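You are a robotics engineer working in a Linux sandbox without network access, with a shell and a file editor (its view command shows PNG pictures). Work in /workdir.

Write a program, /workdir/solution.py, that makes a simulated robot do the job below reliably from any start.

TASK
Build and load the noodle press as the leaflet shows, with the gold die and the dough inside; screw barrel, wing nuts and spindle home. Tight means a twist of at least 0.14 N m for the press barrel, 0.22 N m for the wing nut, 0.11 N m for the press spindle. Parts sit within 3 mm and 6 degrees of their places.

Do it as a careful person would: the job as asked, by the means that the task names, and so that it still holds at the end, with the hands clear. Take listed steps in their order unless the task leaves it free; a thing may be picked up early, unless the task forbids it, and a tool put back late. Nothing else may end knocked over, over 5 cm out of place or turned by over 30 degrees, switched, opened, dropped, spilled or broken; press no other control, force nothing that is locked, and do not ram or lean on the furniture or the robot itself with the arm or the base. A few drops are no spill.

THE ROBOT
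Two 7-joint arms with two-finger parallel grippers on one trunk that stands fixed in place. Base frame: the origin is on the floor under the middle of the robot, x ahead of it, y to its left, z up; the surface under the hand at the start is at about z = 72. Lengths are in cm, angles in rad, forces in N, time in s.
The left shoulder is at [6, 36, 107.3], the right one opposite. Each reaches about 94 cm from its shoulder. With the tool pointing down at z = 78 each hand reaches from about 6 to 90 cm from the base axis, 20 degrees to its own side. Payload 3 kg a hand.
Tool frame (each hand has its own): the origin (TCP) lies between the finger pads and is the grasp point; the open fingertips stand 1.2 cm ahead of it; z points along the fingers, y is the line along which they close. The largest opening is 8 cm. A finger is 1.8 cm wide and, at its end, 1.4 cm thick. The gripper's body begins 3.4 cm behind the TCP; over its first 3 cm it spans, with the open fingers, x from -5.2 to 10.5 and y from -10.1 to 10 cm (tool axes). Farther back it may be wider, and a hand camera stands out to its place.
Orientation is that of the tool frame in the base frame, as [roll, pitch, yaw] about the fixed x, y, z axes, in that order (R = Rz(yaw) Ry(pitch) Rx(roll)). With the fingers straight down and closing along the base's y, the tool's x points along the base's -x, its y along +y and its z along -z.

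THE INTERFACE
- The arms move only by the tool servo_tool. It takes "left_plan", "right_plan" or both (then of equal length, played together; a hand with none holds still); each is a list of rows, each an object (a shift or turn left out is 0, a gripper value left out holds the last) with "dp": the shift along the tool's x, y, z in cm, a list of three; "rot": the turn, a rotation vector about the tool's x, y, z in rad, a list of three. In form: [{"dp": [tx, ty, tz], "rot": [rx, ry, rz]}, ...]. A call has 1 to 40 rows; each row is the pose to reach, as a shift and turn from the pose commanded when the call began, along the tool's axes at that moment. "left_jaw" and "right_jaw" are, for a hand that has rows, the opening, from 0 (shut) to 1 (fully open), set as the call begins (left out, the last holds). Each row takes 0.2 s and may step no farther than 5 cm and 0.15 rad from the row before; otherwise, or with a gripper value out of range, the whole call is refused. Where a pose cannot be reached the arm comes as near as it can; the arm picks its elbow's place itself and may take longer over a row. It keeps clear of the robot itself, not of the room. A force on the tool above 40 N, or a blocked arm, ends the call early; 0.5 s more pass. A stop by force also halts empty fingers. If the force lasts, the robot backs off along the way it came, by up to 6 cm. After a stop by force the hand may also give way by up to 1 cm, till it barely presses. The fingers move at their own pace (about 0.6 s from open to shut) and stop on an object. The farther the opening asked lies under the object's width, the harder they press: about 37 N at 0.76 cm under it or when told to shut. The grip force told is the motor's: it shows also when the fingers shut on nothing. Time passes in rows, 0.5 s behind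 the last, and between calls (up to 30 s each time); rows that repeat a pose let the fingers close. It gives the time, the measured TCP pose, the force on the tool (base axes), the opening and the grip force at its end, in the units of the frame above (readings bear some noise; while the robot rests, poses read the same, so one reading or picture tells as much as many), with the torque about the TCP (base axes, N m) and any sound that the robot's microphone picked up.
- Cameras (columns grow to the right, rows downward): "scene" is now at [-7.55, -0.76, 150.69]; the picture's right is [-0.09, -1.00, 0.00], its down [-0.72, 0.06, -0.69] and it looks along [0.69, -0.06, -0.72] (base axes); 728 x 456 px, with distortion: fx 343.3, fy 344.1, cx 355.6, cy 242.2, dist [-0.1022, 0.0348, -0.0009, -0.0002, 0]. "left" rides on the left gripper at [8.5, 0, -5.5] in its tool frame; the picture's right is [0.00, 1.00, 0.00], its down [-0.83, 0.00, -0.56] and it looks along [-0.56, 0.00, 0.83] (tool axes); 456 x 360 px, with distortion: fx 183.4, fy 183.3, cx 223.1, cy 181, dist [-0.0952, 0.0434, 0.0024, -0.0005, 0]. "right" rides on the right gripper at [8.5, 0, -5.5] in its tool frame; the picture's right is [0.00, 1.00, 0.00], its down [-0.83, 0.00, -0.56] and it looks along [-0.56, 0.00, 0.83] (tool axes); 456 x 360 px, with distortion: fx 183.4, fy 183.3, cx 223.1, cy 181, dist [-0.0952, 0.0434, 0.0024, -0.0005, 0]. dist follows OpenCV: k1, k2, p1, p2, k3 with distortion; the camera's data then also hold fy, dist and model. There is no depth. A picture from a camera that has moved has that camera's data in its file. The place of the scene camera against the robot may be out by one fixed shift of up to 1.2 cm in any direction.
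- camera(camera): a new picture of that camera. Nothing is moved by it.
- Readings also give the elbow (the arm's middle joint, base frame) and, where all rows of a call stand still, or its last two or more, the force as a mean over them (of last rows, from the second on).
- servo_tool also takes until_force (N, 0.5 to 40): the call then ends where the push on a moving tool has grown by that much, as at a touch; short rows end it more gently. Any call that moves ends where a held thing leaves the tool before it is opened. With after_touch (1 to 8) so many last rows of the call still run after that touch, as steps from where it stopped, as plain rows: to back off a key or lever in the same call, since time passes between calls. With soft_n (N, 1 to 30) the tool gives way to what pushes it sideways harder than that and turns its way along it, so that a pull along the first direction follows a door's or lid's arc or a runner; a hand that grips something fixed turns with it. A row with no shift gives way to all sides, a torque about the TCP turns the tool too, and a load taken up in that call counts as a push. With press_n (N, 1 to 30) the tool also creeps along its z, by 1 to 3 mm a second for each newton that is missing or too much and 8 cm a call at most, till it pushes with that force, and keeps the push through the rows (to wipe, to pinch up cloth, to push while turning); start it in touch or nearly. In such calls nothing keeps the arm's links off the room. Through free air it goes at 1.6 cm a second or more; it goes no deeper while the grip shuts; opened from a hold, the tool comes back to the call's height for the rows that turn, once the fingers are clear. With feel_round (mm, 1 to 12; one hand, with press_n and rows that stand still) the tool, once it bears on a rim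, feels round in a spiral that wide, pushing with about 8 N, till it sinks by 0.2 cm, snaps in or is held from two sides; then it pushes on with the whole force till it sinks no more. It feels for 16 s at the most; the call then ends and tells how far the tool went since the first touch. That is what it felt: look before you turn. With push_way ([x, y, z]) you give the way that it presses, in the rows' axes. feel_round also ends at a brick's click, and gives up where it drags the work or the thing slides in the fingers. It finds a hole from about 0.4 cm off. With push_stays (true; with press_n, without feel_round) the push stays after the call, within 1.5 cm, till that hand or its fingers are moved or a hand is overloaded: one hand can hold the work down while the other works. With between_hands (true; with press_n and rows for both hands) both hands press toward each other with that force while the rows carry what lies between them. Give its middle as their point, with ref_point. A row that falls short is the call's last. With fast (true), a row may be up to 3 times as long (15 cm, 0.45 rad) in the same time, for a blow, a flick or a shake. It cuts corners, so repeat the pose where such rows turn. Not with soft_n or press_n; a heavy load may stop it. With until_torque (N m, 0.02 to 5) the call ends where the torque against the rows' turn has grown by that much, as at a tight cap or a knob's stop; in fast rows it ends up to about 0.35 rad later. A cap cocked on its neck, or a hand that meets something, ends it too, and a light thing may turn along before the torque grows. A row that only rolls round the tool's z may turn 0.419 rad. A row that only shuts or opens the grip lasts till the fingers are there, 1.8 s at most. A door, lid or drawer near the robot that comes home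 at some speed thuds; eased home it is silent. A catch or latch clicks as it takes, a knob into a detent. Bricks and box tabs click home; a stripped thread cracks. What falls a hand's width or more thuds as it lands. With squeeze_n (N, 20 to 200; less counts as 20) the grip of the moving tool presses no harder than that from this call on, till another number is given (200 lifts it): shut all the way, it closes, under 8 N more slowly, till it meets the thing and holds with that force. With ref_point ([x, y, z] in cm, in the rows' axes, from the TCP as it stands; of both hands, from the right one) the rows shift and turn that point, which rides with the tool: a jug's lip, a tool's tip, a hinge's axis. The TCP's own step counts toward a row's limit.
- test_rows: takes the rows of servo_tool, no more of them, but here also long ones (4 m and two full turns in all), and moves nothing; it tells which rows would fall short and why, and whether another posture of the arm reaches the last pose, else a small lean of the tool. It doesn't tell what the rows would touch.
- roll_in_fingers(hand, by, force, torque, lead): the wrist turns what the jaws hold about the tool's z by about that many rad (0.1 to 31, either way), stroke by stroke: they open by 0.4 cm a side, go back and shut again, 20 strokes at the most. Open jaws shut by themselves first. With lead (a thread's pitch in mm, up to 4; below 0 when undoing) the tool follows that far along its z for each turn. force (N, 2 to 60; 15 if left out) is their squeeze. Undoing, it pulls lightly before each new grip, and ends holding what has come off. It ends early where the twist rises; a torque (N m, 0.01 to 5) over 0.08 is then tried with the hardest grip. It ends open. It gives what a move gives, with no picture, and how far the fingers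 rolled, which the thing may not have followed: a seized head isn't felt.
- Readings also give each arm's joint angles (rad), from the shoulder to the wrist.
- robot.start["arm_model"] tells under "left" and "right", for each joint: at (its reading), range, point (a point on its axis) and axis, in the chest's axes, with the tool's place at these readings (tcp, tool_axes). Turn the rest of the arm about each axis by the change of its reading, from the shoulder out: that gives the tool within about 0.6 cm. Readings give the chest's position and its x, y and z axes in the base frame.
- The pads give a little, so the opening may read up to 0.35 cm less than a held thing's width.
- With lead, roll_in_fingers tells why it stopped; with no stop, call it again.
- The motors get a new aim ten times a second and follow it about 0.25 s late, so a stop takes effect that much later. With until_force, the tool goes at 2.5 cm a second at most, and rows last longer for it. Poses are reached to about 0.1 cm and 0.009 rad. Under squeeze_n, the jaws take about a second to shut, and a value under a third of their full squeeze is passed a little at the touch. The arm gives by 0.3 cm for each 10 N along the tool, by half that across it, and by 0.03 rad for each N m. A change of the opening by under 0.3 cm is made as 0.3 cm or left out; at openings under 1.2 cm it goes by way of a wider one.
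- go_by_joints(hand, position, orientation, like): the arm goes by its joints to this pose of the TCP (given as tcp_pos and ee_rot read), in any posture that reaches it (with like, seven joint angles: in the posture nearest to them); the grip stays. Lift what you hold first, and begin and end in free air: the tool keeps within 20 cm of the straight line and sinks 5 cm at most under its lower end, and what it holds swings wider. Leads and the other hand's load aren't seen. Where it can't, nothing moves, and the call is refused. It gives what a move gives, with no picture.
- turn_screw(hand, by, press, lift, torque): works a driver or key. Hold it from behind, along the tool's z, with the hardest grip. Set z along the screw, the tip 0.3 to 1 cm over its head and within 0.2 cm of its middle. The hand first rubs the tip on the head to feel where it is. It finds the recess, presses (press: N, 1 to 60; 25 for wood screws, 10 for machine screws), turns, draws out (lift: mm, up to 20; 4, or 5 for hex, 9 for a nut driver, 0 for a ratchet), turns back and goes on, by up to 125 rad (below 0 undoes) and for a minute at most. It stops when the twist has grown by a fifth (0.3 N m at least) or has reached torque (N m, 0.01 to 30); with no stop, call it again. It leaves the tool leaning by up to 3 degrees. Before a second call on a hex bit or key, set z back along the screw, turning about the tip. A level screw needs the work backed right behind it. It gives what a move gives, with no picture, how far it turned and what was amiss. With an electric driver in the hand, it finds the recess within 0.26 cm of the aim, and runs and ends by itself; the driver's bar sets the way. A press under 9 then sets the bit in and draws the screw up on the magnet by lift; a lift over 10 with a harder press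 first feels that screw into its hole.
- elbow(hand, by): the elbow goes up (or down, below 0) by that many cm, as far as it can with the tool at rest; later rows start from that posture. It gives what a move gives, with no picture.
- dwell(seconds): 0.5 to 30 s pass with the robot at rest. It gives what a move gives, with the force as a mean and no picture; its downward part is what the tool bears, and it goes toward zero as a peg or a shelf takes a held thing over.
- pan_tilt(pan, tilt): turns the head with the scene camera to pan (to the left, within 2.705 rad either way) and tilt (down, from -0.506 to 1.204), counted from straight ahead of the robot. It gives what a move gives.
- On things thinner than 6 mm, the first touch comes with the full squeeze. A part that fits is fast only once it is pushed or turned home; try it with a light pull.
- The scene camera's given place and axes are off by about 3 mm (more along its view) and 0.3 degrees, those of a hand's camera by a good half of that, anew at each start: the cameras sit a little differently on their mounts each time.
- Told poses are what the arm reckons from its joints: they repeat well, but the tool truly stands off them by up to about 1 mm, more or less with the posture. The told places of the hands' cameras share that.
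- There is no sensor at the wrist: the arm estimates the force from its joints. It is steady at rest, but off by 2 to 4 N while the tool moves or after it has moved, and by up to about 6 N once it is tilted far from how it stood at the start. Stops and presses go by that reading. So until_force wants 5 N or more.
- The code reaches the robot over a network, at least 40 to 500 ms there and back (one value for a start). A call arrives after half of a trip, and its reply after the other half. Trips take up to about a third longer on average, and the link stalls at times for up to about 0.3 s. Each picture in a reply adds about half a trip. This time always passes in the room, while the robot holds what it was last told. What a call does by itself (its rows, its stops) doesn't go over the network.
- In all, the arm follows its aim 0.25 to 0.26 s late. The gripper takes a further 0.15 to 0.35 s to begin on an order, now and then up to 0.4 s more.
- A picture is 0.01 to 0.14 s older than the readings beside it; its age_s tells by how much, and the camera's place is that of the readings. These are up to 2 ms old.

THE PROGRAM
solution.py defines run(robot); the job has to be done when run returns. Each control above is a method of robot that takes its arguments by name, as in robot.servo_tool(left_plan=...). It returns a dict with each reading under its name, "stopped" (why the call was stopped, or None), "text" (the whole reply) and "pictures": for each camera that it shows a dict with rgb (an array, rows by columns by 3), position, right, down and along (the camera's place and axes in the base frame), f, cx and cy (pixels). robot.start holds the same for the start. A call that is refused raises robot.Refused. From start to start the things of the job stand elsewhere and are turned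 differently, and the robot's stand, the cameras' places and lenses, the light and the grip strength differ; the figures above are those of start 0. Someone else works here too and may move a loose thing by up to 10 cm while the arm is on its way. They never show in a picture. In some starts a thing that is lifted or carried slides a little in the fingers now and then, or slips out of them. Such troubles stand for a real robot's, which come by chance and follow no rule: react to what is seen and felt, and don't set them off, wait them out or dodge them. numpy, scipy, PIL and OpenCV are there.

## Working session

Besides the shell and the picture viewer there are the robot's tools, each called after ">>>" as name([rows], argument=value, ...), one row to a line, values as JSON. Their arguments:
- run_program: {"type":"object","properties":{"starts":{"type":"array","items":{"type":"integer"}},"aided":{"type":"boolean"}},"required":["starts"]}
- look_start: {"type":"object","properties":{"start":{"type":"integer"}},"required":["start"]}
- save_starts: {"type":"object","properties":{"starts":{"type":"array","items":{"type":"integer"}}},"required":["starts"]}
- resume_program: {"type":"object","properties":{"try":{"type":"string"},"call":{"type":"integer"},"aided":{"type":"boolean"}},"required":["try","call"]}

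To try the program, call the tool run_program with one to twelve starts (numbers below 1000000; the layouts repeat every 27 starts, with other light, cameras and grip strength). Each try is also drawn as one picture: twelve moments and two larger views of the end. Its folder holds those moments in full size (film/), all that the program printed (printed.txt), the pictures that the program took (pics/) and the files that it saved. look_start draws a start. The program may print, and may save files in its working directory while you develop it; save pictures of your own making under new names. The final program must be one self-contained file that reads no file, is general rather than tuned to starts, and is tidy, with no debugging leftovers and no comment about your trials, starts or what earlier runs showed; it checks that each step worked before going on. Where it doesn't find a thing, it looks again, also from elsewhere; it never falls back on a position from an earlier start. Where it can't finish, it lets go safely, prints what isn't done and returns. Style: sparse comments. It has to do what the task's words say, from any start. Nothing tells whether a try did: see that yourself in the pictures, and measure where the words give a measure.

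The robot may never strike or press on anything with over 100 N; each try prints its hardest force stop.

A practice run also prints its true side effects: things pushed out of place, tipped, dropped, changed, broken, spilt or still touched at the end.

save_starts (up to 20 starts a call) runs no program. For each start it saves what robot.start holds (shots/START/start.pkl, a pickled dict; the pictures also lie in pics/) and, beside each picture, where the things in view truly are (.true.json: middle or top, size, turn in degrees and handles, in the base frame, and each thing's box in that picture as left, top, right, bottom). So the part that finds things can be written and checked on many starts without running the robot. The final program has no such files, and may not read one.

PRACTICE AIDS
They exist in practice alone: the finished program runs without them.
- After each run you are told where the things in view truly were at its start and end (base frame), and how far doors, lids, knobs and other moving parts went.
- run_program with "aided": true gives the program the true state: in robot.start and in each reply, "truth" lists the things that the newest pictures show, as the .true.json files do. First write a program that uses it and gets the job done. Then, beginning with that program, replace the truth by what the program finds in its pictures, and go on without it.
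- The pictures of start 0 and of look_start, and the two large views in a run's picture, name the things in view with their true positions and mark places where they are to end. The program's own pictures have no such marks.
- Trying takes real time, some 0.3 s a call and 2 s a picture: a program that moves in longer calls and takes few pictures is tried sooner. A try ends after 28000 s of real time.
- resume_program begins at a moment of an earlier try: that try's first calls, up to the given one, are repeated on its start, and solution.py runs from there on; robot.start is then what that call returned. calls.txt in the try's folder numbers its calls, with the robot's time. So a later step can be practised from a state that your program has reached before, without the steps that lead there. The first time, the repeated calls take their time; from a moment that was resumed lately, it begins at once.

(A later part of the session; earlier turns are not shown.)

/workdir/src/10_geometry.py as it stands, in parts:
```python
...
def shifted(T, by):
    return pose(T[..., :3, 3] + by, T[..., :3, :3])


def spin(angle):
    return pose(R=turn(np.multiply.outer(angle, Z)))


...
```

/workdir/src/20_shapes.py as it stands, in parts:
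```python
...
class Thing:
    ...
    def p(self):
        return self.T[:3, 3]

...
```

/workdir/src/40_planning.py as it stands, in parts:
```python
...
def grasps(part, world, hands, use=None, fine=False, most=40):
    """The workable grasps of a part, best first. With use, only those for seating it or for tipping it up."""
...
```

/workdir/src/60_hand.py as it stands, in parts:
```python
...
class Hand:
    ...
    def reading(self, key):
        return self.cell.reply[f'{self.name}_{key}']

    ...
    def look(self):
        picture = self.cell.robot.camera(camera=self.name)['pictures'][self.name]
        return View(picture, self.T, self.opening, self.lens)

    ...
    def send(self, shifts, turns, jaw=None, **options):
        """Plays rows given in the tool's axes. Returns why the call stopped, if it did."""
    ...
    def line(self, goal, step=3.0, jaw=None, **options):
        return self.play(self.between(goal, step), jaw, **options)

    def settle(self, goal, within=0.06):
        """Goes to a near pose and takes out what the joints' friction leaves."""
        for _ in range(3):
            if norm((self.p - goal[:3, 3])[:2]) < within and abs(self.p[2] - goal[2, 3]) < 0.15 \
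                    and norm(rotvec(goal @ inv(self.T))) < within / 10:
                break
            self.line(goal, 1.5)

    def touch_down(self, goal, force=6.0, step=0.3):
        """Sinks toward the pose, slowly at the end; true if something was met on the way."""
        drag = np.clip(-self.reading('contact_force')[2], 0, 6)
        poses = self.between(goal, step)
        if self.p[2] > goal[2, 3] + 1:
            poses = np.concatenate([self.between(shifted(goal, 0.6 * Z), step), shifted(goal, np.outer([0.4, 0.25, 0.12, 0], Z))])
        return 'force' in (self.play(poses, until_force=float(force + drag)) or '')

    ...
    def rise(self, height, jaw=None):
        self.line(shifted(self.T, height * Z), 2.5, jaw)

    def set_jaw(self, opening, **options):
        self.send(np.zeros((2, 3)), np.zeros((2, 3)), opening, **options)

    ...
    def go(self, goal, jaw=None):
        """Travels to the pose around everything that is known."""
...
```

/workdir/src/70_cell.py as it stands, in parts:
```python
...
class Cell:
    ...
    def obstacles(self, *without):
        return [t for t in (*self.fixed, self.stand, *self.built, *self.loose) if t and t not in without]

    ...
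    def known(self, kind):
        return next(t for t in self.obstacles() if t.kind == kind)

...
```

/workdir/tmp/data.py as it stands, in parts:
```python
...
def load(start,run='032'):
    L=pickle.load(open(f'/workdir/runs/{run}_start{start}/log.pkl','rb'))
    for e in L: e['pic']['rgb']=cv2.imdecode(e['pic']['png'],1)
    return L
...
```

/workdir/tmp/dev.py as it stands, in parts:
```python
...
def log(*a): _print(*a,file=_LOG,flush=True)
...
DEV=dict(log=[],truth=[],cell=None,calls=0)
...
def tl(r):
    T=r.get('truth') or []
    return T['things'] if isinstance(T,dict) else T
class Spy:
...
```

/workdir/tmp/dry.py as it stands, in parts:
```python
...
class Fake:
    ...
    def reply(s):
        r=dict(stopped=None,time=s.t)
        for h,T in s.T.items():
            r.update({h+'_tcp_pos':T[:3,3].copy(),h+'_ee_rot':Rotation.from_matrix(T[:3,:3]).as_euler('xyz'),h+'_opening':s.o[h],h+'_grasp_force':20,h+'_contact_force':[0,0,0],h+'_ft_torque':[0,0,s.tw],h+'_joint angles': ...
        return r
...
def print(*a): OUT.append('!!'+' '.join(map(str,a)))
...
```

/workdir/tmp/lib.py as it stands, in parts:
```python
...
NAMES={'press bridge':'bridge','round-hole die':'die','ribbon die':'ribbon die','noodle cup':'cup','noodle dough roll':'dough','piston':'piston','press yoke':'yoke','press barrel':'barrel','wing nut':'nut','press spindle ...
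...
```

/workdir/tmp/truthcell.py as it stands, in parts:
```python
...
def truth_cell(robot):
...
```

```bash
cd /workdir; sed -n '196,212p' runs/040_start25/calls.txt | cut -c1-150; echo 'def run(robot):
    print(robot.start["time"], robot.start["right_opening"], robot.start["right_grasp_force"])' > solution.py; grep -n "piston" runs/040_start25/log.txt | cut -c1-150
```

```text
196 382.4 s servo_tool
197 383.7 s servo_tool
198 384.8 s dwell
199 386.0 s dwell
200 387.2 s servo_tool
201 388.6 s servo_tool
202 389.8 s dwell
203 391.0 s dwell
204 392.2 s servo_tool
205 393.7 s servo_tool
206 394.9 s dwell
207 396.0 s dwell
208 397.2 s servo_tool
209 397.4 s camera
210 402.0 s servo_tool
211 402.1 s camera
212 403.5 s servo_tool
5:  21 #18 v7 survey piston 0.78 [ 87.69 -36.39  73.66] t12 ERR [-0.01 -0.19 -0.14] t16
123:== piston at call 216
124: 411 #218 v37 look piston 0.88 [ 87.72 -36.39  73.8 ] t14 ERR [ 0.02 -0.19  0.  ] t15
125: 414 #220 v38 both piston 0.87 [ 87.72 -36.36  73.89] t14 ERR [ 0.02 -0.16  0.09] t15 0.90 0.89
126: 414 #220 v38 move piston 3.40 [ 87.72 -36.36  73.89] t14 right hold((0, 0, 0), 1.68, 'seat') [ 72.19 -29.16  75.55]
127: 421 #223 v38 grip piston 1.68 41.50 [0.05 0.04 0.05]
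130: 436 #231 v39 look piston 0.90 [ 72.21 -29.02  74.1 ] t0 ERR [ 0.11 -0.02  0.  ] t0
131: 438 #233 v40 both piston 0.93 [ 72.21 -29.02  74.1 ] t0 ERR [ 0.11 -0.02  0.  ] t0 0.91 0.96
132: 438 #233 v40 move piston 2.25 [ 72.21 -29.02  74.1 ] t0 right hold((0, 0, 0), 1.68, 'seat') False
133: 445 #236 v40 grip piston 1.68 41.10 [ 0.03  0.02 -0.09]
134: 450 #239 v41 held piston 0.56 [77.55 -3.01 89.59] t1 ERR [ 0.15 -0.01 -0.01] t0 59.54 [-0.06  0.05  0.07] 0.81
136: 454 #241 v41 lower piston 0.31 [77.56 -2.97 86.21] t0 [-0.3, -1.2, 1.2]
138: 457 #244 v42 seated piston 0.71 [77.63 -3.05 85.87] t0 ERR [ 0.13 -0.05 -0.03] t0 [ 0.09 -0.06 -0.03]
```

>>> resume_program(try="040_start25", call=196, aided=true)

```text
start 25: the program ran to its end; ended at 382 s after 0 calls; force stops 0; side effects: noodle dough broken; picture: runs/041_start25/film.png
truly, at the start (base frame, cm): press bridge middle [82.0, 18.5, 74.6], turned -90.0 degrees; round-hole die middle [65.4, 16.2, 73.1], turned -104.0 degrees; noodle cup middle [61.6, -28.2, 74.4], turned -173.0 degrees; noodle dough roll middle [71.8, -38.6, 73.4], turned 175.0 degrees; piston middle [87.7, -36.2, 73.8], turned 138.0 degrees; press yoke middle [63.2, 19.2, 73.7], turned 179.0 degrees; press barrel middle [72.1, -27.6, 75.5], turned 40.0 degrees; wing nut middle [63.5, 6.3, 73.4], turned 11.0 degrees; wing nut middle [72.9, -15.8, 73.4], turned -24.0 degrees; press spindle middle [81.7, -16.4, 74.5], turned -6.0 degrees; ribbon die middle [64.1, 22.5, 73.1], turned -89.0 degrees; press stand middle [77.5, -3.0, 81.7], turned -90.0 degrees; noodle press kit board middle [73.0, -3.0, 73.7], turned -90.0 degrees
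truly, at the end (base frame, cm): press bridge middle [77.4, -3.0, 80.0], turned 82.0 degrees; round-hole die middle [77.5, -3.0, 80.7], turned 37.0 degrees; noodle cup middle [77.4, -3.0, 75.4], turned 11.0 degrees; noodle dough roll middle [71.9, -29.5, 74.2], turned -133.0 degrees; piston middle [87.7, -36.2, 73.8], turned 138.0 degrees; press yoke middle [63.2, 19.7, 73.2], turned 179.0 degrees; press barrel middle [77.4, -3.0, 83.1], turned -122.0 degrees; wing nut middle [63.8, 6.3, 73.4], turned 11.0 degrees; wing nut middle [67.8, -14.7, 73.4], turned 0.0 degrees; press spindle middle [82.2, -16.4, 74.5], turned -14.0 degrees; noodle press kit board middle [73.0, -3.0, 73.7], turned -90.0 degrees; press stand middle [77.5, -2.9, 81.7], turned 83.0 degrees
truly, parts that move: pasta roller crank turns from 0 (shut) to 360 (open) degrees: -0 at the start, -0 to -0 on the way, -0 at the end
382.4 3.55 0.1
```

>>> resume_program(try="040_start25", call=180, aided=true)

```text
start 25: the program ran to its end; ended at 361 s after 0 calls; force stops 0; side effects: none; picture: runs/042_start25/film.png
truly, at the start (base frame, cm): press bridge middle [82.0, 18.5, 74.6], turned -90.0 degrees; round-hole die middle [65.4, 16.2, 73.1], turned -104.0 degrees; noodle cup middle [61.6, -28.2, 74.4], turned -173.0 degrees; noodle dough roll middle [71.8, -38.6, 73.4], turned 175.0 degrees; piston middle [87.7, -36.2, 73.8], turned 138.0 degrees; press yoke middle [63.2, 19.2, 73.7], turned 179.0 degrees; press barrel middle [72.1, -27.6, 75.5], turned 40.0 degrees; wing nut middle [63.5, 6.3, 73.4], turned 11.0 degrees; wing nut middle [72.9, -15.8, 73.4], turned -24.0 degrees; press spindle middle [81.7, -16.4, 74.5], turned -6.0 degrees; ribbon die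 middle [64.1, 22.5, 73.1], turned -89.0 degrees; press stand middle [77.5, -3.0, 81.7], turned -90.0 degrees; noodle press kit board middle [73.0, -3.0, 73.7], turned -90.0 degrees
truly, at the end (base frame, cm): press bridge middle [77.4, -3.0, 80.0], turned 82.0 degrees; round-hole die middle [77.5, -3.0, 80.7], turned 37.0 degrees; noodle cup middle [77.4, -3.0, 75.4], turned 11.0 degrees; noodle dough roll middle [72.0, -29.5, 74.2], turned -132.0 degrees; piston middle [87.7, -36.2, 73.8], turned 138.0 degrees; press yoke middle [63.2, 19.7, 73.2], turned 179.0 degrees; press barrel middle [77.4, -3.0, 83.1], turned -122.0 degrees; wing nut middle [63.8, 6.3, 73.4], turned 11.0 degrees; wing nut middle [67.8, -14.7, 73.4], turned 0.0 degrees; press spindle middle [82.2, -16.4, 74.5], turned -14.0 degrees; noodle press kit board middle [73.0, -3.0, 73.7], turned -90.0 degrees; press stand middle [77.5, -2.9, 81.7], turned 83.0 degrees
truly, parts that move: pasta roller crank turns from 0 (shut) to 360 (open) degrees: -0 at the start, -0 to -0 on the way, -0 at the end
361.1 3.6 0.1
```

>>> resume_program(try="040_start25", call=183, aided=true)

```text
start 25: the program ran to its end; ended at 365 s after 0 calls; force stops 0; side effects: noodle dough broken; picture: runs/043_start25/film.png
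truly, at the start (base frame, cm): press bridge middle [82.0, 18.5, 74.6], turned -90.0 degrees; round-hole die middle [65.4, 16.2, 73.1], turned -104.0 degrees; noodle cup middle [61.6, -28.2, 74.4], turned -173.0 degrees; noodle dough roll middle [71.8, -38.6, 73.4], turned 175.0 degrees; piston middle [87.7, -36.2, 73.8], turned 138.0 degrees; press yoke middle [63.2, 19.2, 73.7], turned 179.0 degrees; press barrel middle [72.1, -27.6, 75.5], turned 40.0 degrees; wing nut middle [63.5, 6.3, 73.4], turned 11.0 degrees; wing nut middle [72.9, -15.8, 73.4], turned -24.0 degrees; press spindle middle [81.7, -16.4, 74.5], turned -6.0 degrees; ribbon die middle [64.1, 22.5, 73.1], turned -89.0 degrees; press stand middle [77.5, -3.0, 81.7], turned -90.0 degrees; noodle press kit board middle [73.0, -3.0, 73.7], turned -90.0 degrees
truly, at the end (base frame, cm): press bridge middle [77.4, -3.0, 80.0], turned 82.0 degrees; noodle cup middle [77.4, -3.0, 75.4], turned 11.0 degrees; noodle dough roll middle [71.9, -29.5, 74.2], turned -133.0 degrees; piston middle [87.7, -36.2, 73.8], turned 138.0 degrees; press yoke middle [63.2, 19.7, 73.2], turned 179.0 degrees; press barrel middle [77.4, -3.0, 83.1], turned -122.0 degrees; wing nut middle [63.8, 6.3, 73.4], turned 11.0 degrees; wing nut middle [67.8, -14.7, 73.4], turned 0.0 degrees; press spindle middle [82.2, -16.4, 74.5], turned -14.0 degrees; noodle press kit board middle [73.0, -3.0, 73.7], turned -90.0 degrees; press stand middle [77.5, -2.9, 81.7], turned 83.0 degrees
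365.4 2.81 0.1
```

```bash
cd /workdir; for s in 10 14 18 20; do echo "== $s"; grep "pinch dough\|HOLD" runs/038_start$s/log.txt | awk '{ if ($4=="pinch") printf(" [%s %s %s %s]", $6,$7,$8,$9); else printf("\n   %s\n",$0)}' | cut -c1-220; done; grep -n -A12 "^def pinch_dough" runs/038_start10/solution.py | cut -c1-170; grep -n -A4 "^def tr(" runs/038_start10/solution.py | cut -c1-200
```

```text
== 10
 [2.92 2.92 1.00 0.60] [2.86 2.88 1.20 1.60] [2.81 2.82 0.80 0.80]
   HOLD 176.0 2.82/0.7 2.82/0.2 2.82/0.8 2.82/0.9 [([60.5, -10.1, 75.2], 169.0, 0)]
 [2.92 2.92 0.40 1.40] [2.86 2.72 2.00 1.40] [2.81 2.84 0.90 1.10]
   HOLD 169.0 2.84/1.2 2.84/0.7 2.84/0.7 2.84/0.3 [([60.6, -9.8, 75.3], 169.0, 0)]
 [2.92 2.94 0.70 1.00] [2.86 2.88 1.40 1.50] [2.81 2.80 0.30 1.00] [2.75 2.76 1.30 0.90]
   HOLD 169.0 2.76/1.2 2.76/1.4 2.76/1.4 2.76/1.4 [([60.7, -10.0, 75.2], 159.0, 0)]
 [2.92 2.92 0.70 0.30] [2.86 2.84 0.60 0.50] [2.81 2.68 1.80 1.40] [2.75 2.68 1.80 1.40]
   HOLD 159.0 2.68/1.6 2.68/1.9 2.68/1.9 2.68/1.2 [([61.0, -10.1, 75.1], 159.0, 0)]
 [2.92 2.94 0.10 0.00] [2.86 2.88 0.70 1.30] [2.81 2.80 0.50 0.70] [2.75 2.76 0.90 0.80]
   HOLD 159.0 2.76/1.3 2.76/1.1 2.76/1.1 2.76/0.6 [([60.9, -10.1, 75.2], 157.0, 0)]
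 [2.92 2.96 0.10 0.10] [2.86 2.88 0.80 1.40] [2.81 2.82 1.00 0.90]
   HOLD 157.0 2.82/0.9 2.82/1.3 2.82/0.9 2.82/1.1 [([60.9, -10.0, 75.2], 150.0, 0)]
== 14
 [2.92 2.91 0.10 0.30] [2.86 2.86 0.60 0.40] [2.81 2.68 1.50 1.50] [2.75 2.73 0.10 0.00] [2.70 2.83 0.00 0.00] [2.64 2.83 0.10 0.10] [2.59 2.63 1.00 0.90]
   HOLD -74.0 2.63/0.9 2.63/0.9 2.63/0.9 2.63/1.1 [([74.2, -31.6, 75.3], -73.0, 0)]
 [2.92 2.91 0.10 0.00] [2.86 2.91 0.00 0.00] [2.81 2.83 1.40 1.00]
   HOLD -73.0 2.83/0.5 2.83/0.5 2.83/0.6 2.83/1.5 [([74.2, -31.7, 75.2], -74.0, 0)]
 [2.92 2.94 0.00 0.00] [2.86 2.83 0.00 0.10] [2.81 2.83 0.10 0.00] [2.75 2.83 0.10 0.00] [2.70 2.83 0.00 0.00] [2.64 2.57 1.40 1.00]
   HOLD -74.0 2.57/0.9 2.57/1.0 2.57/1.3 2.57/0.9 [([74.2, -31.9, 75.2], -73.0, 0)]
 [2.92 2.89 0.10 0.00] [2.86 2.89 0.20 0.00] [2.81 2.78 0.00 0.10] [2.75 2.78 0.00 0.00] [2.70 2.78 0.00 0.00] [2.64 2.78 0.10 0.10] [2.59 2.55 2.40 2.00]
   HOLD -73.0 2.60/3.2 2.60/3.4 2.60/3.9 2.57/2.9 [([74.5, -31.8, 75.0], -72.0, 0)]
 [2.92 2.94 0.00 0.00] [2.86 2.83 0.00 0.10] [2.81 2.83 0.00 0.10] [2.75 2.83 0.10 0.00] [2.70 2.70 0.00 0.10] [2.64 2.81 0.10 0.00] [2.59 2.60 2.20 3.10]
   HOLD -71.0 2.60/3.1 2.63/3.1 2.60/3.0 2.57/2.4 [([74.4, -31.9, 74.8], -71.0, 0)]
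 [2.92 2.91 0.10 0.10] [2.86 2.91 0.00 0.10] [2.81 2.81 0.10 0.10] [2.75 2.81 0.10 0.10] [2.70 2.81 0.00 0.00] [2.64 2.81 0.10 0.00] [2.59 2.55 1.40 1.50]
   HOLD -71.0 2.60/2.8 2.60/3.2 2.63/3.5 2.57/2.2 [([74.1, -31.9, 74.7], -58.0, 0)]
== 18
 [2.92 2.96 0.20 0.00] [2.86 2.96 0.10 0.00] [2.81 2.96 0.10 0.00] [2.75 2.70 0.50 1.50] [2.70 2.62 1.80 2.50]
   HOLD -33.0 2.62/2.4 2.62/2.4 2.62/2.2 2.62/1.6 [([65.6, -22.6, 75.3], -31.0, 0)]
 [2.92 2.91 0.80 1.50] [2.86 3.01 0.00 0.00] [2.81 2.74 1.50 1.10]
   HOLD -31.0 2.74/1.4 2.74/1.4 2.74/1.1 2.74/1.9 [([65.6, -22.5, 75.2], -37.0, 0)]
 [2.92 2.98 0.10 0.10] [2.86 2.70 2.00 1.60] [2.81 2.74 1.60 1.40]
   HOLD -37.0 2.74/0.6 2.74/1.1 2.74/1.3 2.74/1.5 [([65.6, -22.3, 75.2], -37.0, 1)]
 [2.92 2.86 1.20 0.70] [2.86 2.90 0.10 0.20] [2.81 2.75 2.00 2.30]
   HOLD -37.0 2.77/2.7 2.78/3.9 2.75/2.5 2.75/2.1 [([66.0, -22.5, 74.7], -40.0, 1)]
 [2.92 2.90 0.80 0.40] [2.86 2.85 0.30 0.80] [2.81 2.75 1.30 1.10]
   HOLD -40.0 2.75/1.4 2.75/0.9 2.75/0.7 2.75/1.0 [([66.0, -22.4, 75.2], -39.0, 0)]
 [2.92 3.07 0.10 0.00] [2.86 2.98 0.10 0.00] [2.81 2.82 0.50 0.40] [2.75 2.74 1.00 1.40]
   HOLD -39.0 2.74/1.3 2.74/1.1 2.74/1.8 2.74/1.4 [([65.9, -22.4, 75.2], -38.0, 1)]
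== 20
 [2.92 2.93 1.10 0.10] [2.86 2.85 0.40 0.70] [2.81 2.66 1.00 2.10] [2.75 2.75 0.00 0.00] [2.70 2.85 0.10 0.10] [2.64 2.58 1.10 1.40]
   HOLD 21.0 2.60/0.9 2.60/1.2 2.60/1.0 2.66/2.6 [([64.1, -10.2, 74.7], 17.0, 0)]
 [2.92 2.96 0.10 0.10] [2.86 2.89 0.40 0.60] [2.81 2.81 1.40 1.50]
   HOLD 17.0 2.81/0.7 2.81/0.2 2.81/0.9 2.81/1.2 [([64.2, -10.1, 75.2], 18.0, 0)]
 [2.92 2.94 0.20 0.60] [2.86 2.87 0.70 1.00] [2.81 2.79 2.00 0.70]
   HOLD 18.0 2.81/1.9 2.81/1.3 2.87/3.1 2.87/2.3 [([64.1, -10.1, 75.0], 18.0, 0)]
 [2.92 2.96 0.10 0.00] [2.86 2.87 0.00 0.10] [2.81 2.77 0.20 0.30] [2.75 2.77 0.00 0.00] [2.70 2.72 2.00 0.80]
   HOLD 18.0 2.72/0.6 2.72/1.4 2.72/0.8 2.72/0.9 [([64.0, -10.3, 75.1], 20.0, 0)]
 [2.92 2.96 0.10 0.10] [2.86 2.87 0.10 0.00] [2.81 2.87 0.00 0.20] [2.75 2.77 0.50 0.40] [2.70 2.70 0.80 0.80]
   HOLD 20.0 2.70/1.0 2.70/1.2 2.70/0.9 2.70/0.5 [([63.8, -10.2, 75.2], 19.0, 0)]
 [2.92 2.96 0.00 0.10] [2.86 2.87 0.20 0.00] [2.81 2.77 0.60 0.70]
   HOLD 19.0 2.79/0.9 2.79/1.3 2.79/1.5 2.79/0.7 [([63.7, -10.2, 75.2], 18.0, 0)]
1473:def pinch_dough(hand, standing_up):
1474-    """Closes a little farther each time, till the fingers just bear on the dough; a bigger step would dent it."""
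1475-    for width in np.arange(2.92, 2.2, -0.055):
1476-        hand.set_jaw(3.5, squeeze_n=LIGHT_GRIP)
1477-        hand.set_jaw(width)
1478-        force = hand.reading('grasp_force')
1479-        hand.set_jaw(None)
1480-        note('pinch', 'dough', width, None, hand.opening, force, hand.reading('grasp_force'))
1481-        if min(force, hand.reading('grasp_force')) > 0.5 and abs(hand.opening - width) < 0.1:
1482-            if width < 2.85 or not standing_up:
1483-                return
1484-            hand.line(hand.T @ spin(0.22), jaw=3.5)
1485-    raise Trouble('the fingers did not feel the dough')
2086:def tr(h,name):
2087-    h.look(); return [(t['centre'],t['yaw'],t['tilt']) for t in tl(DEV['last']) if NAMES.get(t['name'])==name]
2088-def dough_test(cell):
2089-    h=cell.hands['right']; d=cell.known('dough')
2090-    for k in range(6):
```

```bash
cd /workdir; for r in 038_start14 038_start20 039_start11 039_start16 039_start10; do echo == $r; grep "pinch dough" runs/$r/log.txt | head -4 | cut -c1-80; done; python3 - <<'E'
import pickle
for d,a,b in (('038_start14',8,24),('038_start20',8,20),('039_start11',180,190),('039_start16',210,220),('039_start10',179,190)):
    R=pickle.load(open(f'/workdir/runs/{d}/readings.pkl','rb')); t=0
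    print(d,' | '.join('%d %.1fs %s %s %s'%(r['call'],r['time']-p['time'],[round(v*8,2) for k,v in r['opts'].items() if k.endswith('jaw')],r.get('opening'),r.get('grasp_force')) for p,r in zip(R,R[1:]) if a<=r['call']<=b and r['name']!='dwell'))
E
```

```text
== 038_start14
  14 #9 v0 pinch dough 2.92 2.91 0.10 0.30
  17 #12 v0 pinch dough 2.86 2.86 0.60 0.40
  21 #15 v0 pinch dough 2.81 2.68 1.50 1.50
  26 #18 v0 pinch dough 2.75 2.73 0.10 0.00
== 038_start20
  12 #8 v0 pinch dough 2.92 2.93 1.10 0.10
  16 #11 v0 pinch dough 2.86 2.85 0.40 0.70
  19 #14 v0 pinch dough 2.81 2.66 1.00 2.10
  23 #17 v0 pinch dough 2.75 2.75 0.00 0.00
== 039_start11
 408 #184 v32 pinch dough 2.82 2.78 0.10 0.10 0.00
 413 #188 v32 pinch dough 2.81 2.78 0.00 0.00 0.10
 419 #192 v32 pinch dough 2.80 2.78 0.10 0.00 0.10
 425 #196 v32 pinch dough 2.78 2.78 0.00 0.10 0.00
== 039_start16
 444 #214 v35 pinch dough 2.82 2.81 0.10 0.20 0.10
 450 #218 v35 pinch dough 2.81 2.70 0.20 0.60 0.10
 456 #222 v35 pinch dough 2.80 2.81 0.10 0.10 0.10
 462 #226 v35 pinch dough 2.78 2.77 0.10 0.10 0.10
== 039_start10
 538 #183 v46 pinch dough 2.82 2.80 0.00 0.10 0.00
 543 #187 v46 pinch dough 2.81 2.80 0.00 0.10 0.10
 548 #191 v46 pinch dough 2.80 2.80 0.00 0.00 0.00
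 553 #195 v46 pinch dough 2.78 2.82 0.70 0.20 0.20
038_start14 8 1.4s [2.92] 2.91 0.1 | 9 0.9s [] 2.91 0.3 | 10 1.4s [3.5] 3.51 0.1 | 11 1.2s [2.86] 2.86 0.6 | 12 1.0s [] 2.86 0.4 | 13 1.4s [3.5] 3.56 0.1 | 14 1.5s [2.81] 2.68 1.5 | 15 1.0s [] 2.68 1.5 | 16 1.2s [3.5] 3.48 0.1 | 17 2.3s [2.75] 2.73 0.1 | 18 1.0s [] 2.73 0.0 | 19 1.4s [3.5] 3.54 0.0 | 20 1.4s [2.7] 2.83 0.0 | 21 1.0s [] 2.83 0.0 | 22 1.4s [3.5] 3.54 0.1 | 23 1.3s [2.64] 2.83 0.1 | 24 1.0s [] 2.83 0.1
038_start20 8 1.0s [] 2.93 0.1 | 9 1.2s [3.5] 3.51 0.1 | 10 1.4s [2.86] 2.85 0.4 | 11 1.0s [] 2.85 0.7 | 12 1.2s [3.5] 3.55 0.0 | 13 1.6s [2.81] 2.66 1.0 | 14 1.0s [] 2.66 2.1 | 15 1.1s [3.5] 3.46 0.0 | 16 1.9s [2.75] 2.75 0.0 | 17 1.0s [] 2.75 0.0 | 18 1.4s [3.5] 3.55 0.0 | 19 1.2s [2.7] 2.85 0.1 | 20 1.0s [] 2.85 0.1
039_start11 180 3.6s [] 4.63 0.1 | 181 1.5s [3.5] 3.54 0.1 | 182 2.2s [2.82] 2.78 0.1 | 185 1.2s [3.54] 3.59 0.0 | 186 1.6s [2.81] 2.78 0.0 | 189 1.4s [3.58] 3.59 0.0 | 190 1.7s [2.8] 2.78 0.1
039_start16 210 3.6s [] 4.6 0.0 | 211 1.4s [3.5] 3.61 0.1 | 212 2.2s [2.82] 2.81 0.1 | 215 1.7s [3.54] 3.5 0.1 | 216 2.0s [2.81] 2.7 0.2 | 219 2.3s [3.58] 3.61 0.0 | 220 1.6s [2.8] 2.81 0.1
039_start10 179 3.5s [] 4.56 0.1 | 180 1.2s [3.5] 3.52 0.1 | 181 2.0s [2.82] 2.8 0.0 | 184 1.3s [3.54] 3.5 0.0 | 185 1.6s [2.81] 2.8 0.0 | 188 1.1s [3.58] 3.6 0.0 | 189 1.6s [2.8] 2.8 0.0
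```

>>> resume_program(try="038_start14", call=16, aided=true)

```text
start 14: the program ran to its end; ended at 23 s after 0 calls; force stops 0; side effects: none; picture: runs/044_start14/film.png
truly, at the start (base frame, cm): press bridge middle [82.0, 18.5, 74.6], turned -90.0 degrees; round-hole die middle [62.8, 6.8, 73.1], turned 60.0 degrees; noodle cup middle [58.2, -35.9, 74.3], turned -144.0 degrees; noodle dough roll middle [74.1, -31.7, 74.2], turned -74.0 degrees; piston middle [63.3, -20.6, 74.1], turned 68.0 degrees; press yoke middle [73.0, 18.5, 74.4], turned -90.0 degrees; press barrel middle [71.0, -25.3, 75.5], turned 10.0 degrees; wing nut middle [67.4, -0.4, 73.4], turned 39.0 degrees; wing nut middle [56.4, -11.0, 72.8], turned 143.0 degrees; press spindle middle [91.0, -35.6, 73.9], turned 161.0 degrees; ribbon die middle [64.0, 22.0, 73.1], turned -90.0 degrees; noodle press kit board middle [73.0, -3.0, 73.7], turned -90.0 degrees; press stand middle [77.5, -3.0, 81.7], turned -90.0 degrees
truly, at the end (base frame, cm): press bridge middle [82.0, 18.5, 74.6], turned -90.0 degrees; round-hole die middle [62.8, 6.8, 73.1], turned 60.0 degrees; noodle cup middle [58.2, -35.9, 74.3], turned -144.0 degrees; noodle dough roll middle [74.2, -31.7, 74.2], turned -74.0 degrees; piston middle [63.3, -20.6, 74.1], turned 68.0 degrees; press yoke middle [73.0, 18.5, 74.4], turned -90.0 degrees; press barrel middle [71.0, -25.3, 75.5], turned 10.0 degrees; wing nut middle [67.6, -0.2, 73.4], turned 39.0 degrees; wing nut middle [56.4, -11.0, 72.8], turned 143.0 degrees; press spindle middle [91.0, -35.6, 73.9], turned 161.0 degrees; noodle press kit board middle [73.0, -3.0, 73.7], turned -90.0 degrees; press stand middle [77.5, -3.0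, 81.7], turned -90.0 degrees; noodle press leaflet middle [100.4, -4.7, 85.3], turned -88.0 degrees
22.7 3.48 0.1
```

>>> resume_program(try="039_start11", call=184, aided=true)

```text
start 11: the program ran to its end; ended at 409 s after 0 calls; force stops 0; side effects: none; picture: runs/045_start11/film.png
truly, at the start (base frame, cm): press bridge middle [82.0, 18.5, 74.6], turned -90.0 degrees; round-hole die middle [86.9, 3.6, 73.1], turned 170.0 degrees; noodle cup middle [70.6, -30.3, 74.4], turned 71.0 degrees; noodle dough roll middle [58.3, -23.2, 74.2], turned -2.0 degrees; piston middle [75.5, -20.8, 74.1], turned 13.0 degrees; press yoke middle [73.0, 18.5, 74.4], turned -90.0 degrees; press barrel middle [89.1, -14.6, 75.3], turned -90.0 degrees; wing nut middle [69.3, 11.4, 73.4], turned -89.0 degrees; wing nut middle [81.9, -19.7, 73.4], turned -173.0 degrees; press spindle middle [69.3, -22.7, 74.5], turned 87.0 degrees; ribbon die middle [64.0, 22.0, 73.1], turned -90.0 degrees; press stand middle [77.5, -3.0, 81.7], turned -90.0 degrees; noodle press kit board middle [73.0, -3.0, 73.7], turned -90.0 degrees
truly, at the end (base frame, cm): press bridge middle [75.6, -5.4, 80.0], turned 101.0 degrees; round-hole die middle [75.6, -5.4, 80.7], turned -18.0 degrees; noodle cup middle [75.4, -5.4, 75.4], turned -68.0 degrees; noodle dough roll middle [58.3, -23.1, 74.2], turned 3.0 degrees; piston middle [75.5, -20.8, 74.1], turned 13.0 degrees; press yoke middle [73.0, 18.5, 74.4], turned -90.0 degrees; press barrel middle [75.6, -5.4, 83.1], turned 83.0 degrees; wing nut middle [69.3, 11.7, 73.4], turned -89.0 degrees; wing nut middle [82.1, -19.6, 73.4], turned -173.0 degrees; press spindle middle [69.3, -22.7, 74.5], turned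 88.0 degrees; press stand middle [75.6, -5.4, 81.7], turned 102.0 degrees; noodle press kit board middle [73.0, -3.0, 73.7], turned -90.0 degrees
truly, parts that move: pasta roller crank turns from 0 (shut) to 360 (open) degrees: -0 at the start, -0 to -0 on the way, -0 at the end
408.4 2.78 0.1
```

```bash
cd /workdir; cat > tmp/t12.py <<'E'
import pickle,glob,numpy as np
for d in sorted(glob.glob('runs/039_start*')+glob.glob('runs/040_start*')):
    R=pickle.load(open(d+'/readings.pkl','rb')); out=[]
    base=np.median([b['time']-a['time']-0.5 for a,b in zip(R,R[1:]) if b['name']=='dwell' and b['call']==a['call']+1] or [0])
    for a,b in zip(R,R[1:]):
        j=[v for k,v in b['opts'].items() if k.endswith('_jaw')]
        if j and 2.55<j[0]*8<2.95 and a.get('opening') and 3.2<a['opening']<3.9 and b.get('opening'):
            out.append('%.2f>%.2f:%.2f F%.1f %.1fs'%(a['opening'],j[0]*8,b['opening'],b['grasp_force'],b['time']-a['time']-base))
    print(d[5:],'rt%.2f'%base,' | '.join(out[:4]))
E
python3 tmp/t12.py
```

```text
039_start1 rt0.55 3.56>2.82:2.80 F1.4 1.3s | 3.64>2.82:2.64 F2.1 0.9s | 3.52>2.81:2.76 F1.4 1.5s | 3.52>2.82:2.80 F3.0 1.3s
039_start10 rt0.75 3.52>2.82:2.80 F0.0 1.2s | 3.50>2.81:2.80 F0.0 0.9s | 3.60>2.80:2.80 F0.0 0.9s | 3.50>2.78:2.82 F0.7 0.6s
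039_start11 rt0.80 3.54>2.82:2.78 F0.1 1.4s | 3.59>2.81:2.78 F0.0 0.8s | 3.59>2.80:2.78 F0.1 0.9s | 3.48>2.78:2.78 F0.0 0.8s
039_start16 rt0.80 3.61>2.82:2.81 F0.1 1.4s | 3.50>2.81:2.70 F0.2 1.2s | 3.61>2.80:2.81 F0.1 0.8s | 3.53>2.78:2.77 F0.1 0.7s
039_start17 rt0.70 3.47>2.82:2.97 F0.1 0.8s | 3.58>2.81:2.83 F1.3 0.5s | 3.64>2.82:2.66 F2.4 0.7s
039_start19 rt0.70 3.47>2.82:2.80 F1.2 0.8s | 3.50>2.81:2.83 F0.4 0.6s
039_start2 rt0.60 3.46>2.82:2.64 F1.5 0.9s | 3.48>2.82:2.83 F1.0 0.6s
039_start21 rt0.80 3.49>2.82:2.66 F1.1 0.7s
039_start25 rt0.70 3.60>2.82:2.66 F2.2 0.7s | 3.58>2.82:2.83 F1.4 0.9s
039_start33 rt0.60 3.50>2.82:2.66 F1.7 1.1s
039_start4 rt0.60 3.47>2.82:2.86 F1.2 0.7s
039_start8 rt0.95 3.48>2.82:2.83 F1.3 0.7s
040_start13 rt0.60 3.50>2.82:2.64 F2.0 0.8s | 3.53>2.81:2.67 F2.6 0.6s
040_start16 rt0.80 3.46>2.82:2.96 F0.5 0.7s | 3.57>2.81:2.77 F1.0 1.3s
040_start19 rt0.70 3.48>2.82:2.82 F1.7 0.8s
040_start22 rt0.60 3.45>2.82:2.82 F0.0 1.2s | 3.54>2.81:2.82 F0.2 0.8s | 3.64>2.80:2.92 F0.0 1.1s | 3.54>2.78:2.77 F1.5 0.7s
040_start23 rt0.95 3.49>2.82:2.85 F1.1 0.5s
040_start24 rt0.75 3.55>2.82:2.66 F1.8 1.0s
040_start25 rt0.70 3.60>2.82:2.81 F1.0 0.7s | 3.60>2.82:2.81 F0.0 1.3s | 3.50>2.81:2.83 F0.0 0.7s | 3.55>2.80:2.74 F0.1 1.2s
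040_start26 rt0.70 3.48>2.82:2.82 F0.2 0.7s | 3.52>2.81:2.75 F0.7 0.8s | 3.48>2.82:2.82 F0.4 0.5s
040_start3 rt0.95 3.50>2.82:2.80 F0.0 1.5s | 3.50>2.81:2.88 F0.0 0.5s | 3.58>2.80:2.72 F0.4 1.2s
040_start5 rt0.65 3.50>2.82:2.83 F1.1 0.7s
040_start7 rt0.55 3.50>2.82:2.86 F1.4 0.8s
040_start8 rt0.95 3.46>2.82:2.67 F1.5 0.7s
```

```bash
cd /workdir; cat tmp/mkdev.sh; sed -n 30,60p tmp/truthcell.py; cat > tmp/x_d.py <<'E'
def tr(h,name):
    h.look(); return [(t['centre'],t['yaw'],t['tilt']) for t in tl(DEV['last']) if NAMES.get(t['name'])==name]
def dough_test(cell):
    h=cell.hands['right']; d=cell.known('dough'); rb=cell.robot._r
    g=grasps(d,cell.obstacles(d),['right'],'seat')[0]
    h.go(shifted(g.T,5*Z),4.6); c=tr(h,'dough')[0]
    T=shifted(g.T,(np.array(c[0])-d.p)*[1,1,0]); h.settle(shifted(T,3*Z)); h.touch_down(T,8,0.45)
    still=[{'dp':[0,0,0],'rot':[0,0,0]}]
    r=rb.test_rows(right_plan=still); log(list(r.keys()))
    probe=(lambda: rb.test_rows(right_plan=still)) if 'right_opening' in r else (lambda: rb.camera(camera='left'))
    sgn=1
    for k in range(3):
        for ask in (2.96,2.92,2.88,2.84,2.80):
            h.line(T@spin(0.3*(k-1)),jaw=3.5,squeeze_n=200); h.set_jaw(3.5); t0=cell.reply['time']; sgn=-sgn
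            h.send([[0.06*sgn,0,0]],[[0,0,0]],ask)
            S=[(cell.reply['time']-t0,h.opening,h.reading('grasp_force'))]
            while S[-1][0]<2.3 and len(S)<14:
                r=probe(); S.append((r['time']-t0,r['right_opening'],r['right_grasp_force']))
            cell.reply=cell.robot.dwell(seconds=0.5)
            log('P %.2f %s |'%(ask,tr(h,'dough')[0][1]),' '.join('%.1f:%.2f/%.1f'%s for s in S))
    h.set_jaw(4.6); h.rise(6)
def run(robot):
    try: dough_test(truth_cell(Spy(robot)))
    except Exception: print(traceback.format_exc()[-1500:])
E
cat tmp/truthcell.py tmp/x_d.py > tmp/x.py; bash tmp/mkdev.sh tmp/x.py
```

```text
cd /workdir; cat src/[0-8]*.py tmp/dev.py $1 > solution.py; python3 -m pyflakes solution.py 2>/dev/null; python3 -c "import ast;ast.parse(open('solution.py').read())"
    W=from_truth(L); DEV['truth']=L
    cell.fixed=[t for t in W if t.kind in FIXED[:4]]; cell.stand=[t for t in W if t.kind=='stand'][0]; cell.home=cell.stand.T.copy()
    cell.loose=[t for t in W if t.kind not in FIXED]
    return cell
```

>>> run_program(starts=[1,33,4,13], aided=true)

```text
start 1: the program ran to its end; ended at 13 s after 12 calls; force stops 0; side effects: none; picture: runs/046_start1/film.png
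truly, at the start (base frame, cm): press bridge middle [82.0, 18.5, 74.6], turned -90.0 degrees; round-hole die middle [66.6, 6.4, 73.1], turned 66.0 degrees; noodle cup middle [59.2, -29.9, 74.4], turned 147.0 degrees; noodle dough roll middle [56.1, -14.4, 73.6], turned -68.0 degrees; piston middle [58.8, -8.0, 74.1], turned -18.0 degrees; press yoke middle [64.4, 17.5, 73.8], turned -130.0 degrees; press barrel middle [86.7, -35.8, 75.3], turned 136.0 degrees; wing nut middle [88.9, 6.3, 72.8], turned -2.0 degrees; wing nut middle [68.1, -7.5, 73.4], turned -172.0 degrees; press spindle middle [72.4, -33.4, 74.5], turned 154.0 degrees; ribbon die middle [63.2, 22.8, 73.1], turned -92.0 degrees; press stand middle [77.5, -3.0, 81.7], turned -90.0 degrees; noodle press kit board middle [73.0, -3.0, 73.7], turned -90.0 degrees
truly, at the end (base frame, cm): press bridge middle [82.0, 18.5, 74.6], turned -90.0 degrees; round-hole die middle [66.6, 6.4, 73.1], turned 66.0 degrees; noodle cup middle [59.2, -29.9, 74.4], turned 147.0 degrees; noodle dough roll middle [56.1, -14.4, 73.6], turned -68.0 degrees; piston middle [58.8, -8.0, 74.1], turned -18.0 degrees; press yoke middle [64.4, 17.5, 73.8], turned -130.0 degrees; wing nut middle [88.9, 6.3, 72.8], turned -2.0 degrees; wing nut middle [68.1, -7.5, 73.4], turned -172.0 degrees; press spindle middle [72.4, -33.4, 74.5], turned 154.0 degrees; noodle press kit board middle [73.0, -3.0, 73.7], turned -90.0 degrees; press stand middle [77.5, -3.0, 81.7], turned -90.0 degrees; ribbon die middle [63.2, 22.8, 73.1], turned -92.0 degrees
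Traceback (most recent call last):
  File "solution.py", line 2226, in run
    try: dough_test(truth_cell(Spy(robot)))
         ~~~~~~~~~~^^^^^^^^^^^^^^^^^^^^^^^^
  File "solution.py", line 2221, in dough_test
    r=probe(); S.append((r['time']-t0,r['right_opening'],r['right_grasp_force']))
                         ~^^^^^^^^
KeyError: 'time'

start 33: the program ran to its end; ended at 13 s after 10 calls; force stops 0; side effects: none; picture: runs/046_start33/film.png
truly, at the start (base frame, cm): press bridge middle [82.0, 18.5, 74.6], turned -90.0 degrees; round-hole die middle [68.6, 11.6, 73.1], turned -84.0 degrees; noodle cup middle [66.7, -18.4, 74.4], turned 114.0 degrees; noodle dough roll middle [64.6, -38.9, 73.6], turned -96.0 degrees; piston middle [74.7, -29.7, 74.1], turned -58.0 degrees; press yoke middle [64.2, 15.6, 73.8], turned -180.0 degrees; press barrel middle [75.5, -18.2, 75.5], turned -142.0 degrees; wing nut middle [64.0, 5.9, 73.4], turned 12.0 degrees; wing nut middle [59.2, -36.3, 72.8], turned -173.0 degrees; press spindle middle [85.5, -24.4, 74.5], turned -155.0 degrees; ribbon die middle [64.0, 22.0, 73.1], turned -90.0 degrees; press stand middle [77.5, -3.0, 81.7], turned -90.0 degrees; noodle press kit board middle [73.0, -3.0, 73.7], turned -90.0 degrees
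truly, at the end (base frame, cm): press bridge middle [82.0, 18.5, 74.6], turned -90.0 degrees; round-hole die middle [68.6, 11.6, 73.1], turned -84.0 degrees; noodle cup middle [66.7, -18.4, 74.4], turned 114.0 degrees; noodle dough roll middle [64.6, -38.9, 73.6], turned -96.0 degrees; piston middle [74.7, -29.7, 74.1], turned -58.0 degrees; press yoke middle [64.2, 15.6, 73.8], turned -180.0 degrees; press barrel middle [75.5, -18.2, 75.5], turned -142.0 degrees; wing nut middle [64.0, 5.9, 73.4], turned 12.0 degrees; wing nut middle [59.2, -36.3, 72.8], turned -173.0 degrees; press spindle middle [85.5, -24.4, 74.5], turned -155.0 degrees; noodle press kit board middle [73.0, -3.0, 73.7], turned -90.0 degrees; press stand middle [77.5, -3.0, 81.7], turned -90.0 degrees
Traceback (most recent call last):
  File "solution.py", line 2226, in run
    try: dough_test(truth_cell(Spy(robot)))
         ~~~~~~~~~~^^^^^^^^^^^^^^^^^^^^^^^^
  File "solution.py", line 2221, in dough_test
    r=probe(); S.append((r['time']-t0,r['right_opening'],r['right_grasp_force']))
                         ~^^^^^^^^
KeyError: 'time'

start 4: the program ran to its end; ended at 13 s after 10 calls; force stops 0; side effects: none; picture: runs/046_start4/film.png
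truly, at the start (base frame, cm): press bridge middle [82.0, 13.5, 74.6], turned -90.0 degrees; round-hole die middle [62.4, 0.1, 73.1], turned 101.0 degrees; noodle cup middle [70.8, -41.3, 74.2], turned -74.0 degrees; noodle dough roll middle [73.1, -31.5, 74.2], turned 106.0 degrees; piston middle [56.9, -26.1, 73.8], turned 178.0 degrees; press yoke middle [65.8, 5.4, 73.2], turned -87.0 degrees; press barrel middle [89.0, -11.6, 75.4], turned 101.0 degrees; wing nut middle [87.3, -4.2, 73.4], turned 174.0 degrees; wing nut middle [59.9, -16.1, 73.4], turned -155.0 degrees; press spindle middle [61.8, -8.7, 74.5], turned -58.0 degrees; ribbon die middle [64.0, 17.0, 73.1], turned -90.0 degrees; noodle press kit board middle [73.0, -8.0, 73.7], turned -90.0 degrees; press stand middle [77.5, -8.0, 81.7], turned -90.0 degrees
truly, at the end (base frame, cm): press bridge middle [82.0, 13.5, 74.6], turned -90.0 degrees; round-hole die middle [62.4, 0.1, 73.1], turned 101.0 degrees; noodle cup middle [70.8, -41.3, 74.2], turned -74.0 degrees; noodle dough roll middle [73.1, -31.5, 74.2], turned 106.0 degrees; piston middle [56.9, -26.1, 73.8], turned 178.0 degrees; press yoke middle [65.8, 5.4, 73.2], turned -87.0 degrees; press barrel middle [89.0, -11.6, 75.4], turned 101.0 degrees; wing nut middle [87.3, -4.2, 73.4], turned 174.0 degrees; wing nut middle [59.9, -16.1, 73.4], turned -155.0 degrees; press spindle middle [61.8, -8.7, 74.5], turned -58.0 degrees; noodle press kit board middle [73.0, -8.0, 73.7], turned -90.0 degrees; press stand middle [77.5, -8.0, 81.7], turned -90.0 degrees; noodle press leaflet middle [106.9, -2.3, 85.3], turned -98.0 degrees
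Traceback (most recent call last):
  File "solution.py", line 2226, in run
    try: dough_test(truth_cell(Spy(robot)))
         ~~~~~~~~~~^^^^^^^^^^^^^^^^^^^^^^^^
  File "solution.py", line 2221, in dough_test
    r=probe(); S.append((r['time']-t0,r['right_opening'],r['right_grasp_force']))
                         ~^^^^^^^^
KeyError: 'time'

start 13: the program ran to its end; ended at 13 s after 10 calls; force stops 0; side effects: noodle dough is still touched; picture: runs/046_start13/film.png
truly, at the start (base frame, cm): press bridge middle [80.0, 17.0, 74.1], turned 2.0 degrees; round-hole die middle [89.2, 15.0, 72.8], turned 145.0 degrees; noodle cup middle [73.3, -33.8, 74.4], turned 146.0 degrees; noodle dough roll middle [80.7, -34.1, 74.2], turned -120.0 degrees; piston middle [66.3, -15.1, 74.1], turned 157.0 degrees; press yoke middle [65.9, 17.6, 73.9], turned 94.0 degrees; press barrel middle [63.0, -39.5, 74.9], turned 0.0 degrees; wing nut middle [64.3, -4.9, 73.4], turned -70.0 degrees; wing nut middle [75.6, -23.7, 73.4], turned -139.0 degrees; press spindle middle [61.7, -26.8, 74.5], turned -110.0 degrees; ribbon die middle [64.0, 22.0, 73.1], turned -90.0 degrees; noodle press kit board middle [73.0, -3.0, 73.7], turned -90.0 degrees; press stand middle [77.5, -3.0, 81.7], turned -90.0 degrees
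truly, at the end (base frame, cm): press bridge middle [80.0, 17.0, 74.1], turned 2.0 degrees; round-hole die middle [89.2, 15.0, 72.8], turned 145.0 degrees; noodle cup middle [73.3, -33.8, 74.4], turned 146.0 degrees; noodle dough roll middle [80.7, -34.1, 74.2], turned -120.0 degrees; piston middle [66.3, -15.1, 74.1], turned 157.0 degrees; press yoke middle [65.9, 17.6, 73.9], turned 94.0 degrees; press barrel middle [63.0, -39.5, 74.9], turned 0.0 degrees; wing nut middle [64.3, -4.9, 73.4], turned -70.0 degrees; wing nut middle [75.6, -23.7, 73.4], turned -139.0 degrees; press spindle middle [61.7, -26.8, 74.5], turned -110.0 degrees; noodle press leaflet middle [100.7, -14.9, 85.3], turned -92.0 degrees; press stand middle [77.5, -3.0, 81.7], turned -90.0 degrees; noodle press kit board middle [73.0, -3.0, 73.7], turned -90.0 degrees
Traceback (most recent call last):
  File "solution.py", line 2226, in run
    try: dough_test(truth_cell(Spy(robot)))
         ~~~~~~~~~~^^^^^^^^^^^^^^^^^^^^^^^^
  File "solution.py", line 2221, in dough_test
    r=probe(); S.append((r['time']-t0,r['right_opening'],r['right_grasp_force']))
                         ~^^^^^^^^
KeyError: 'time'
```

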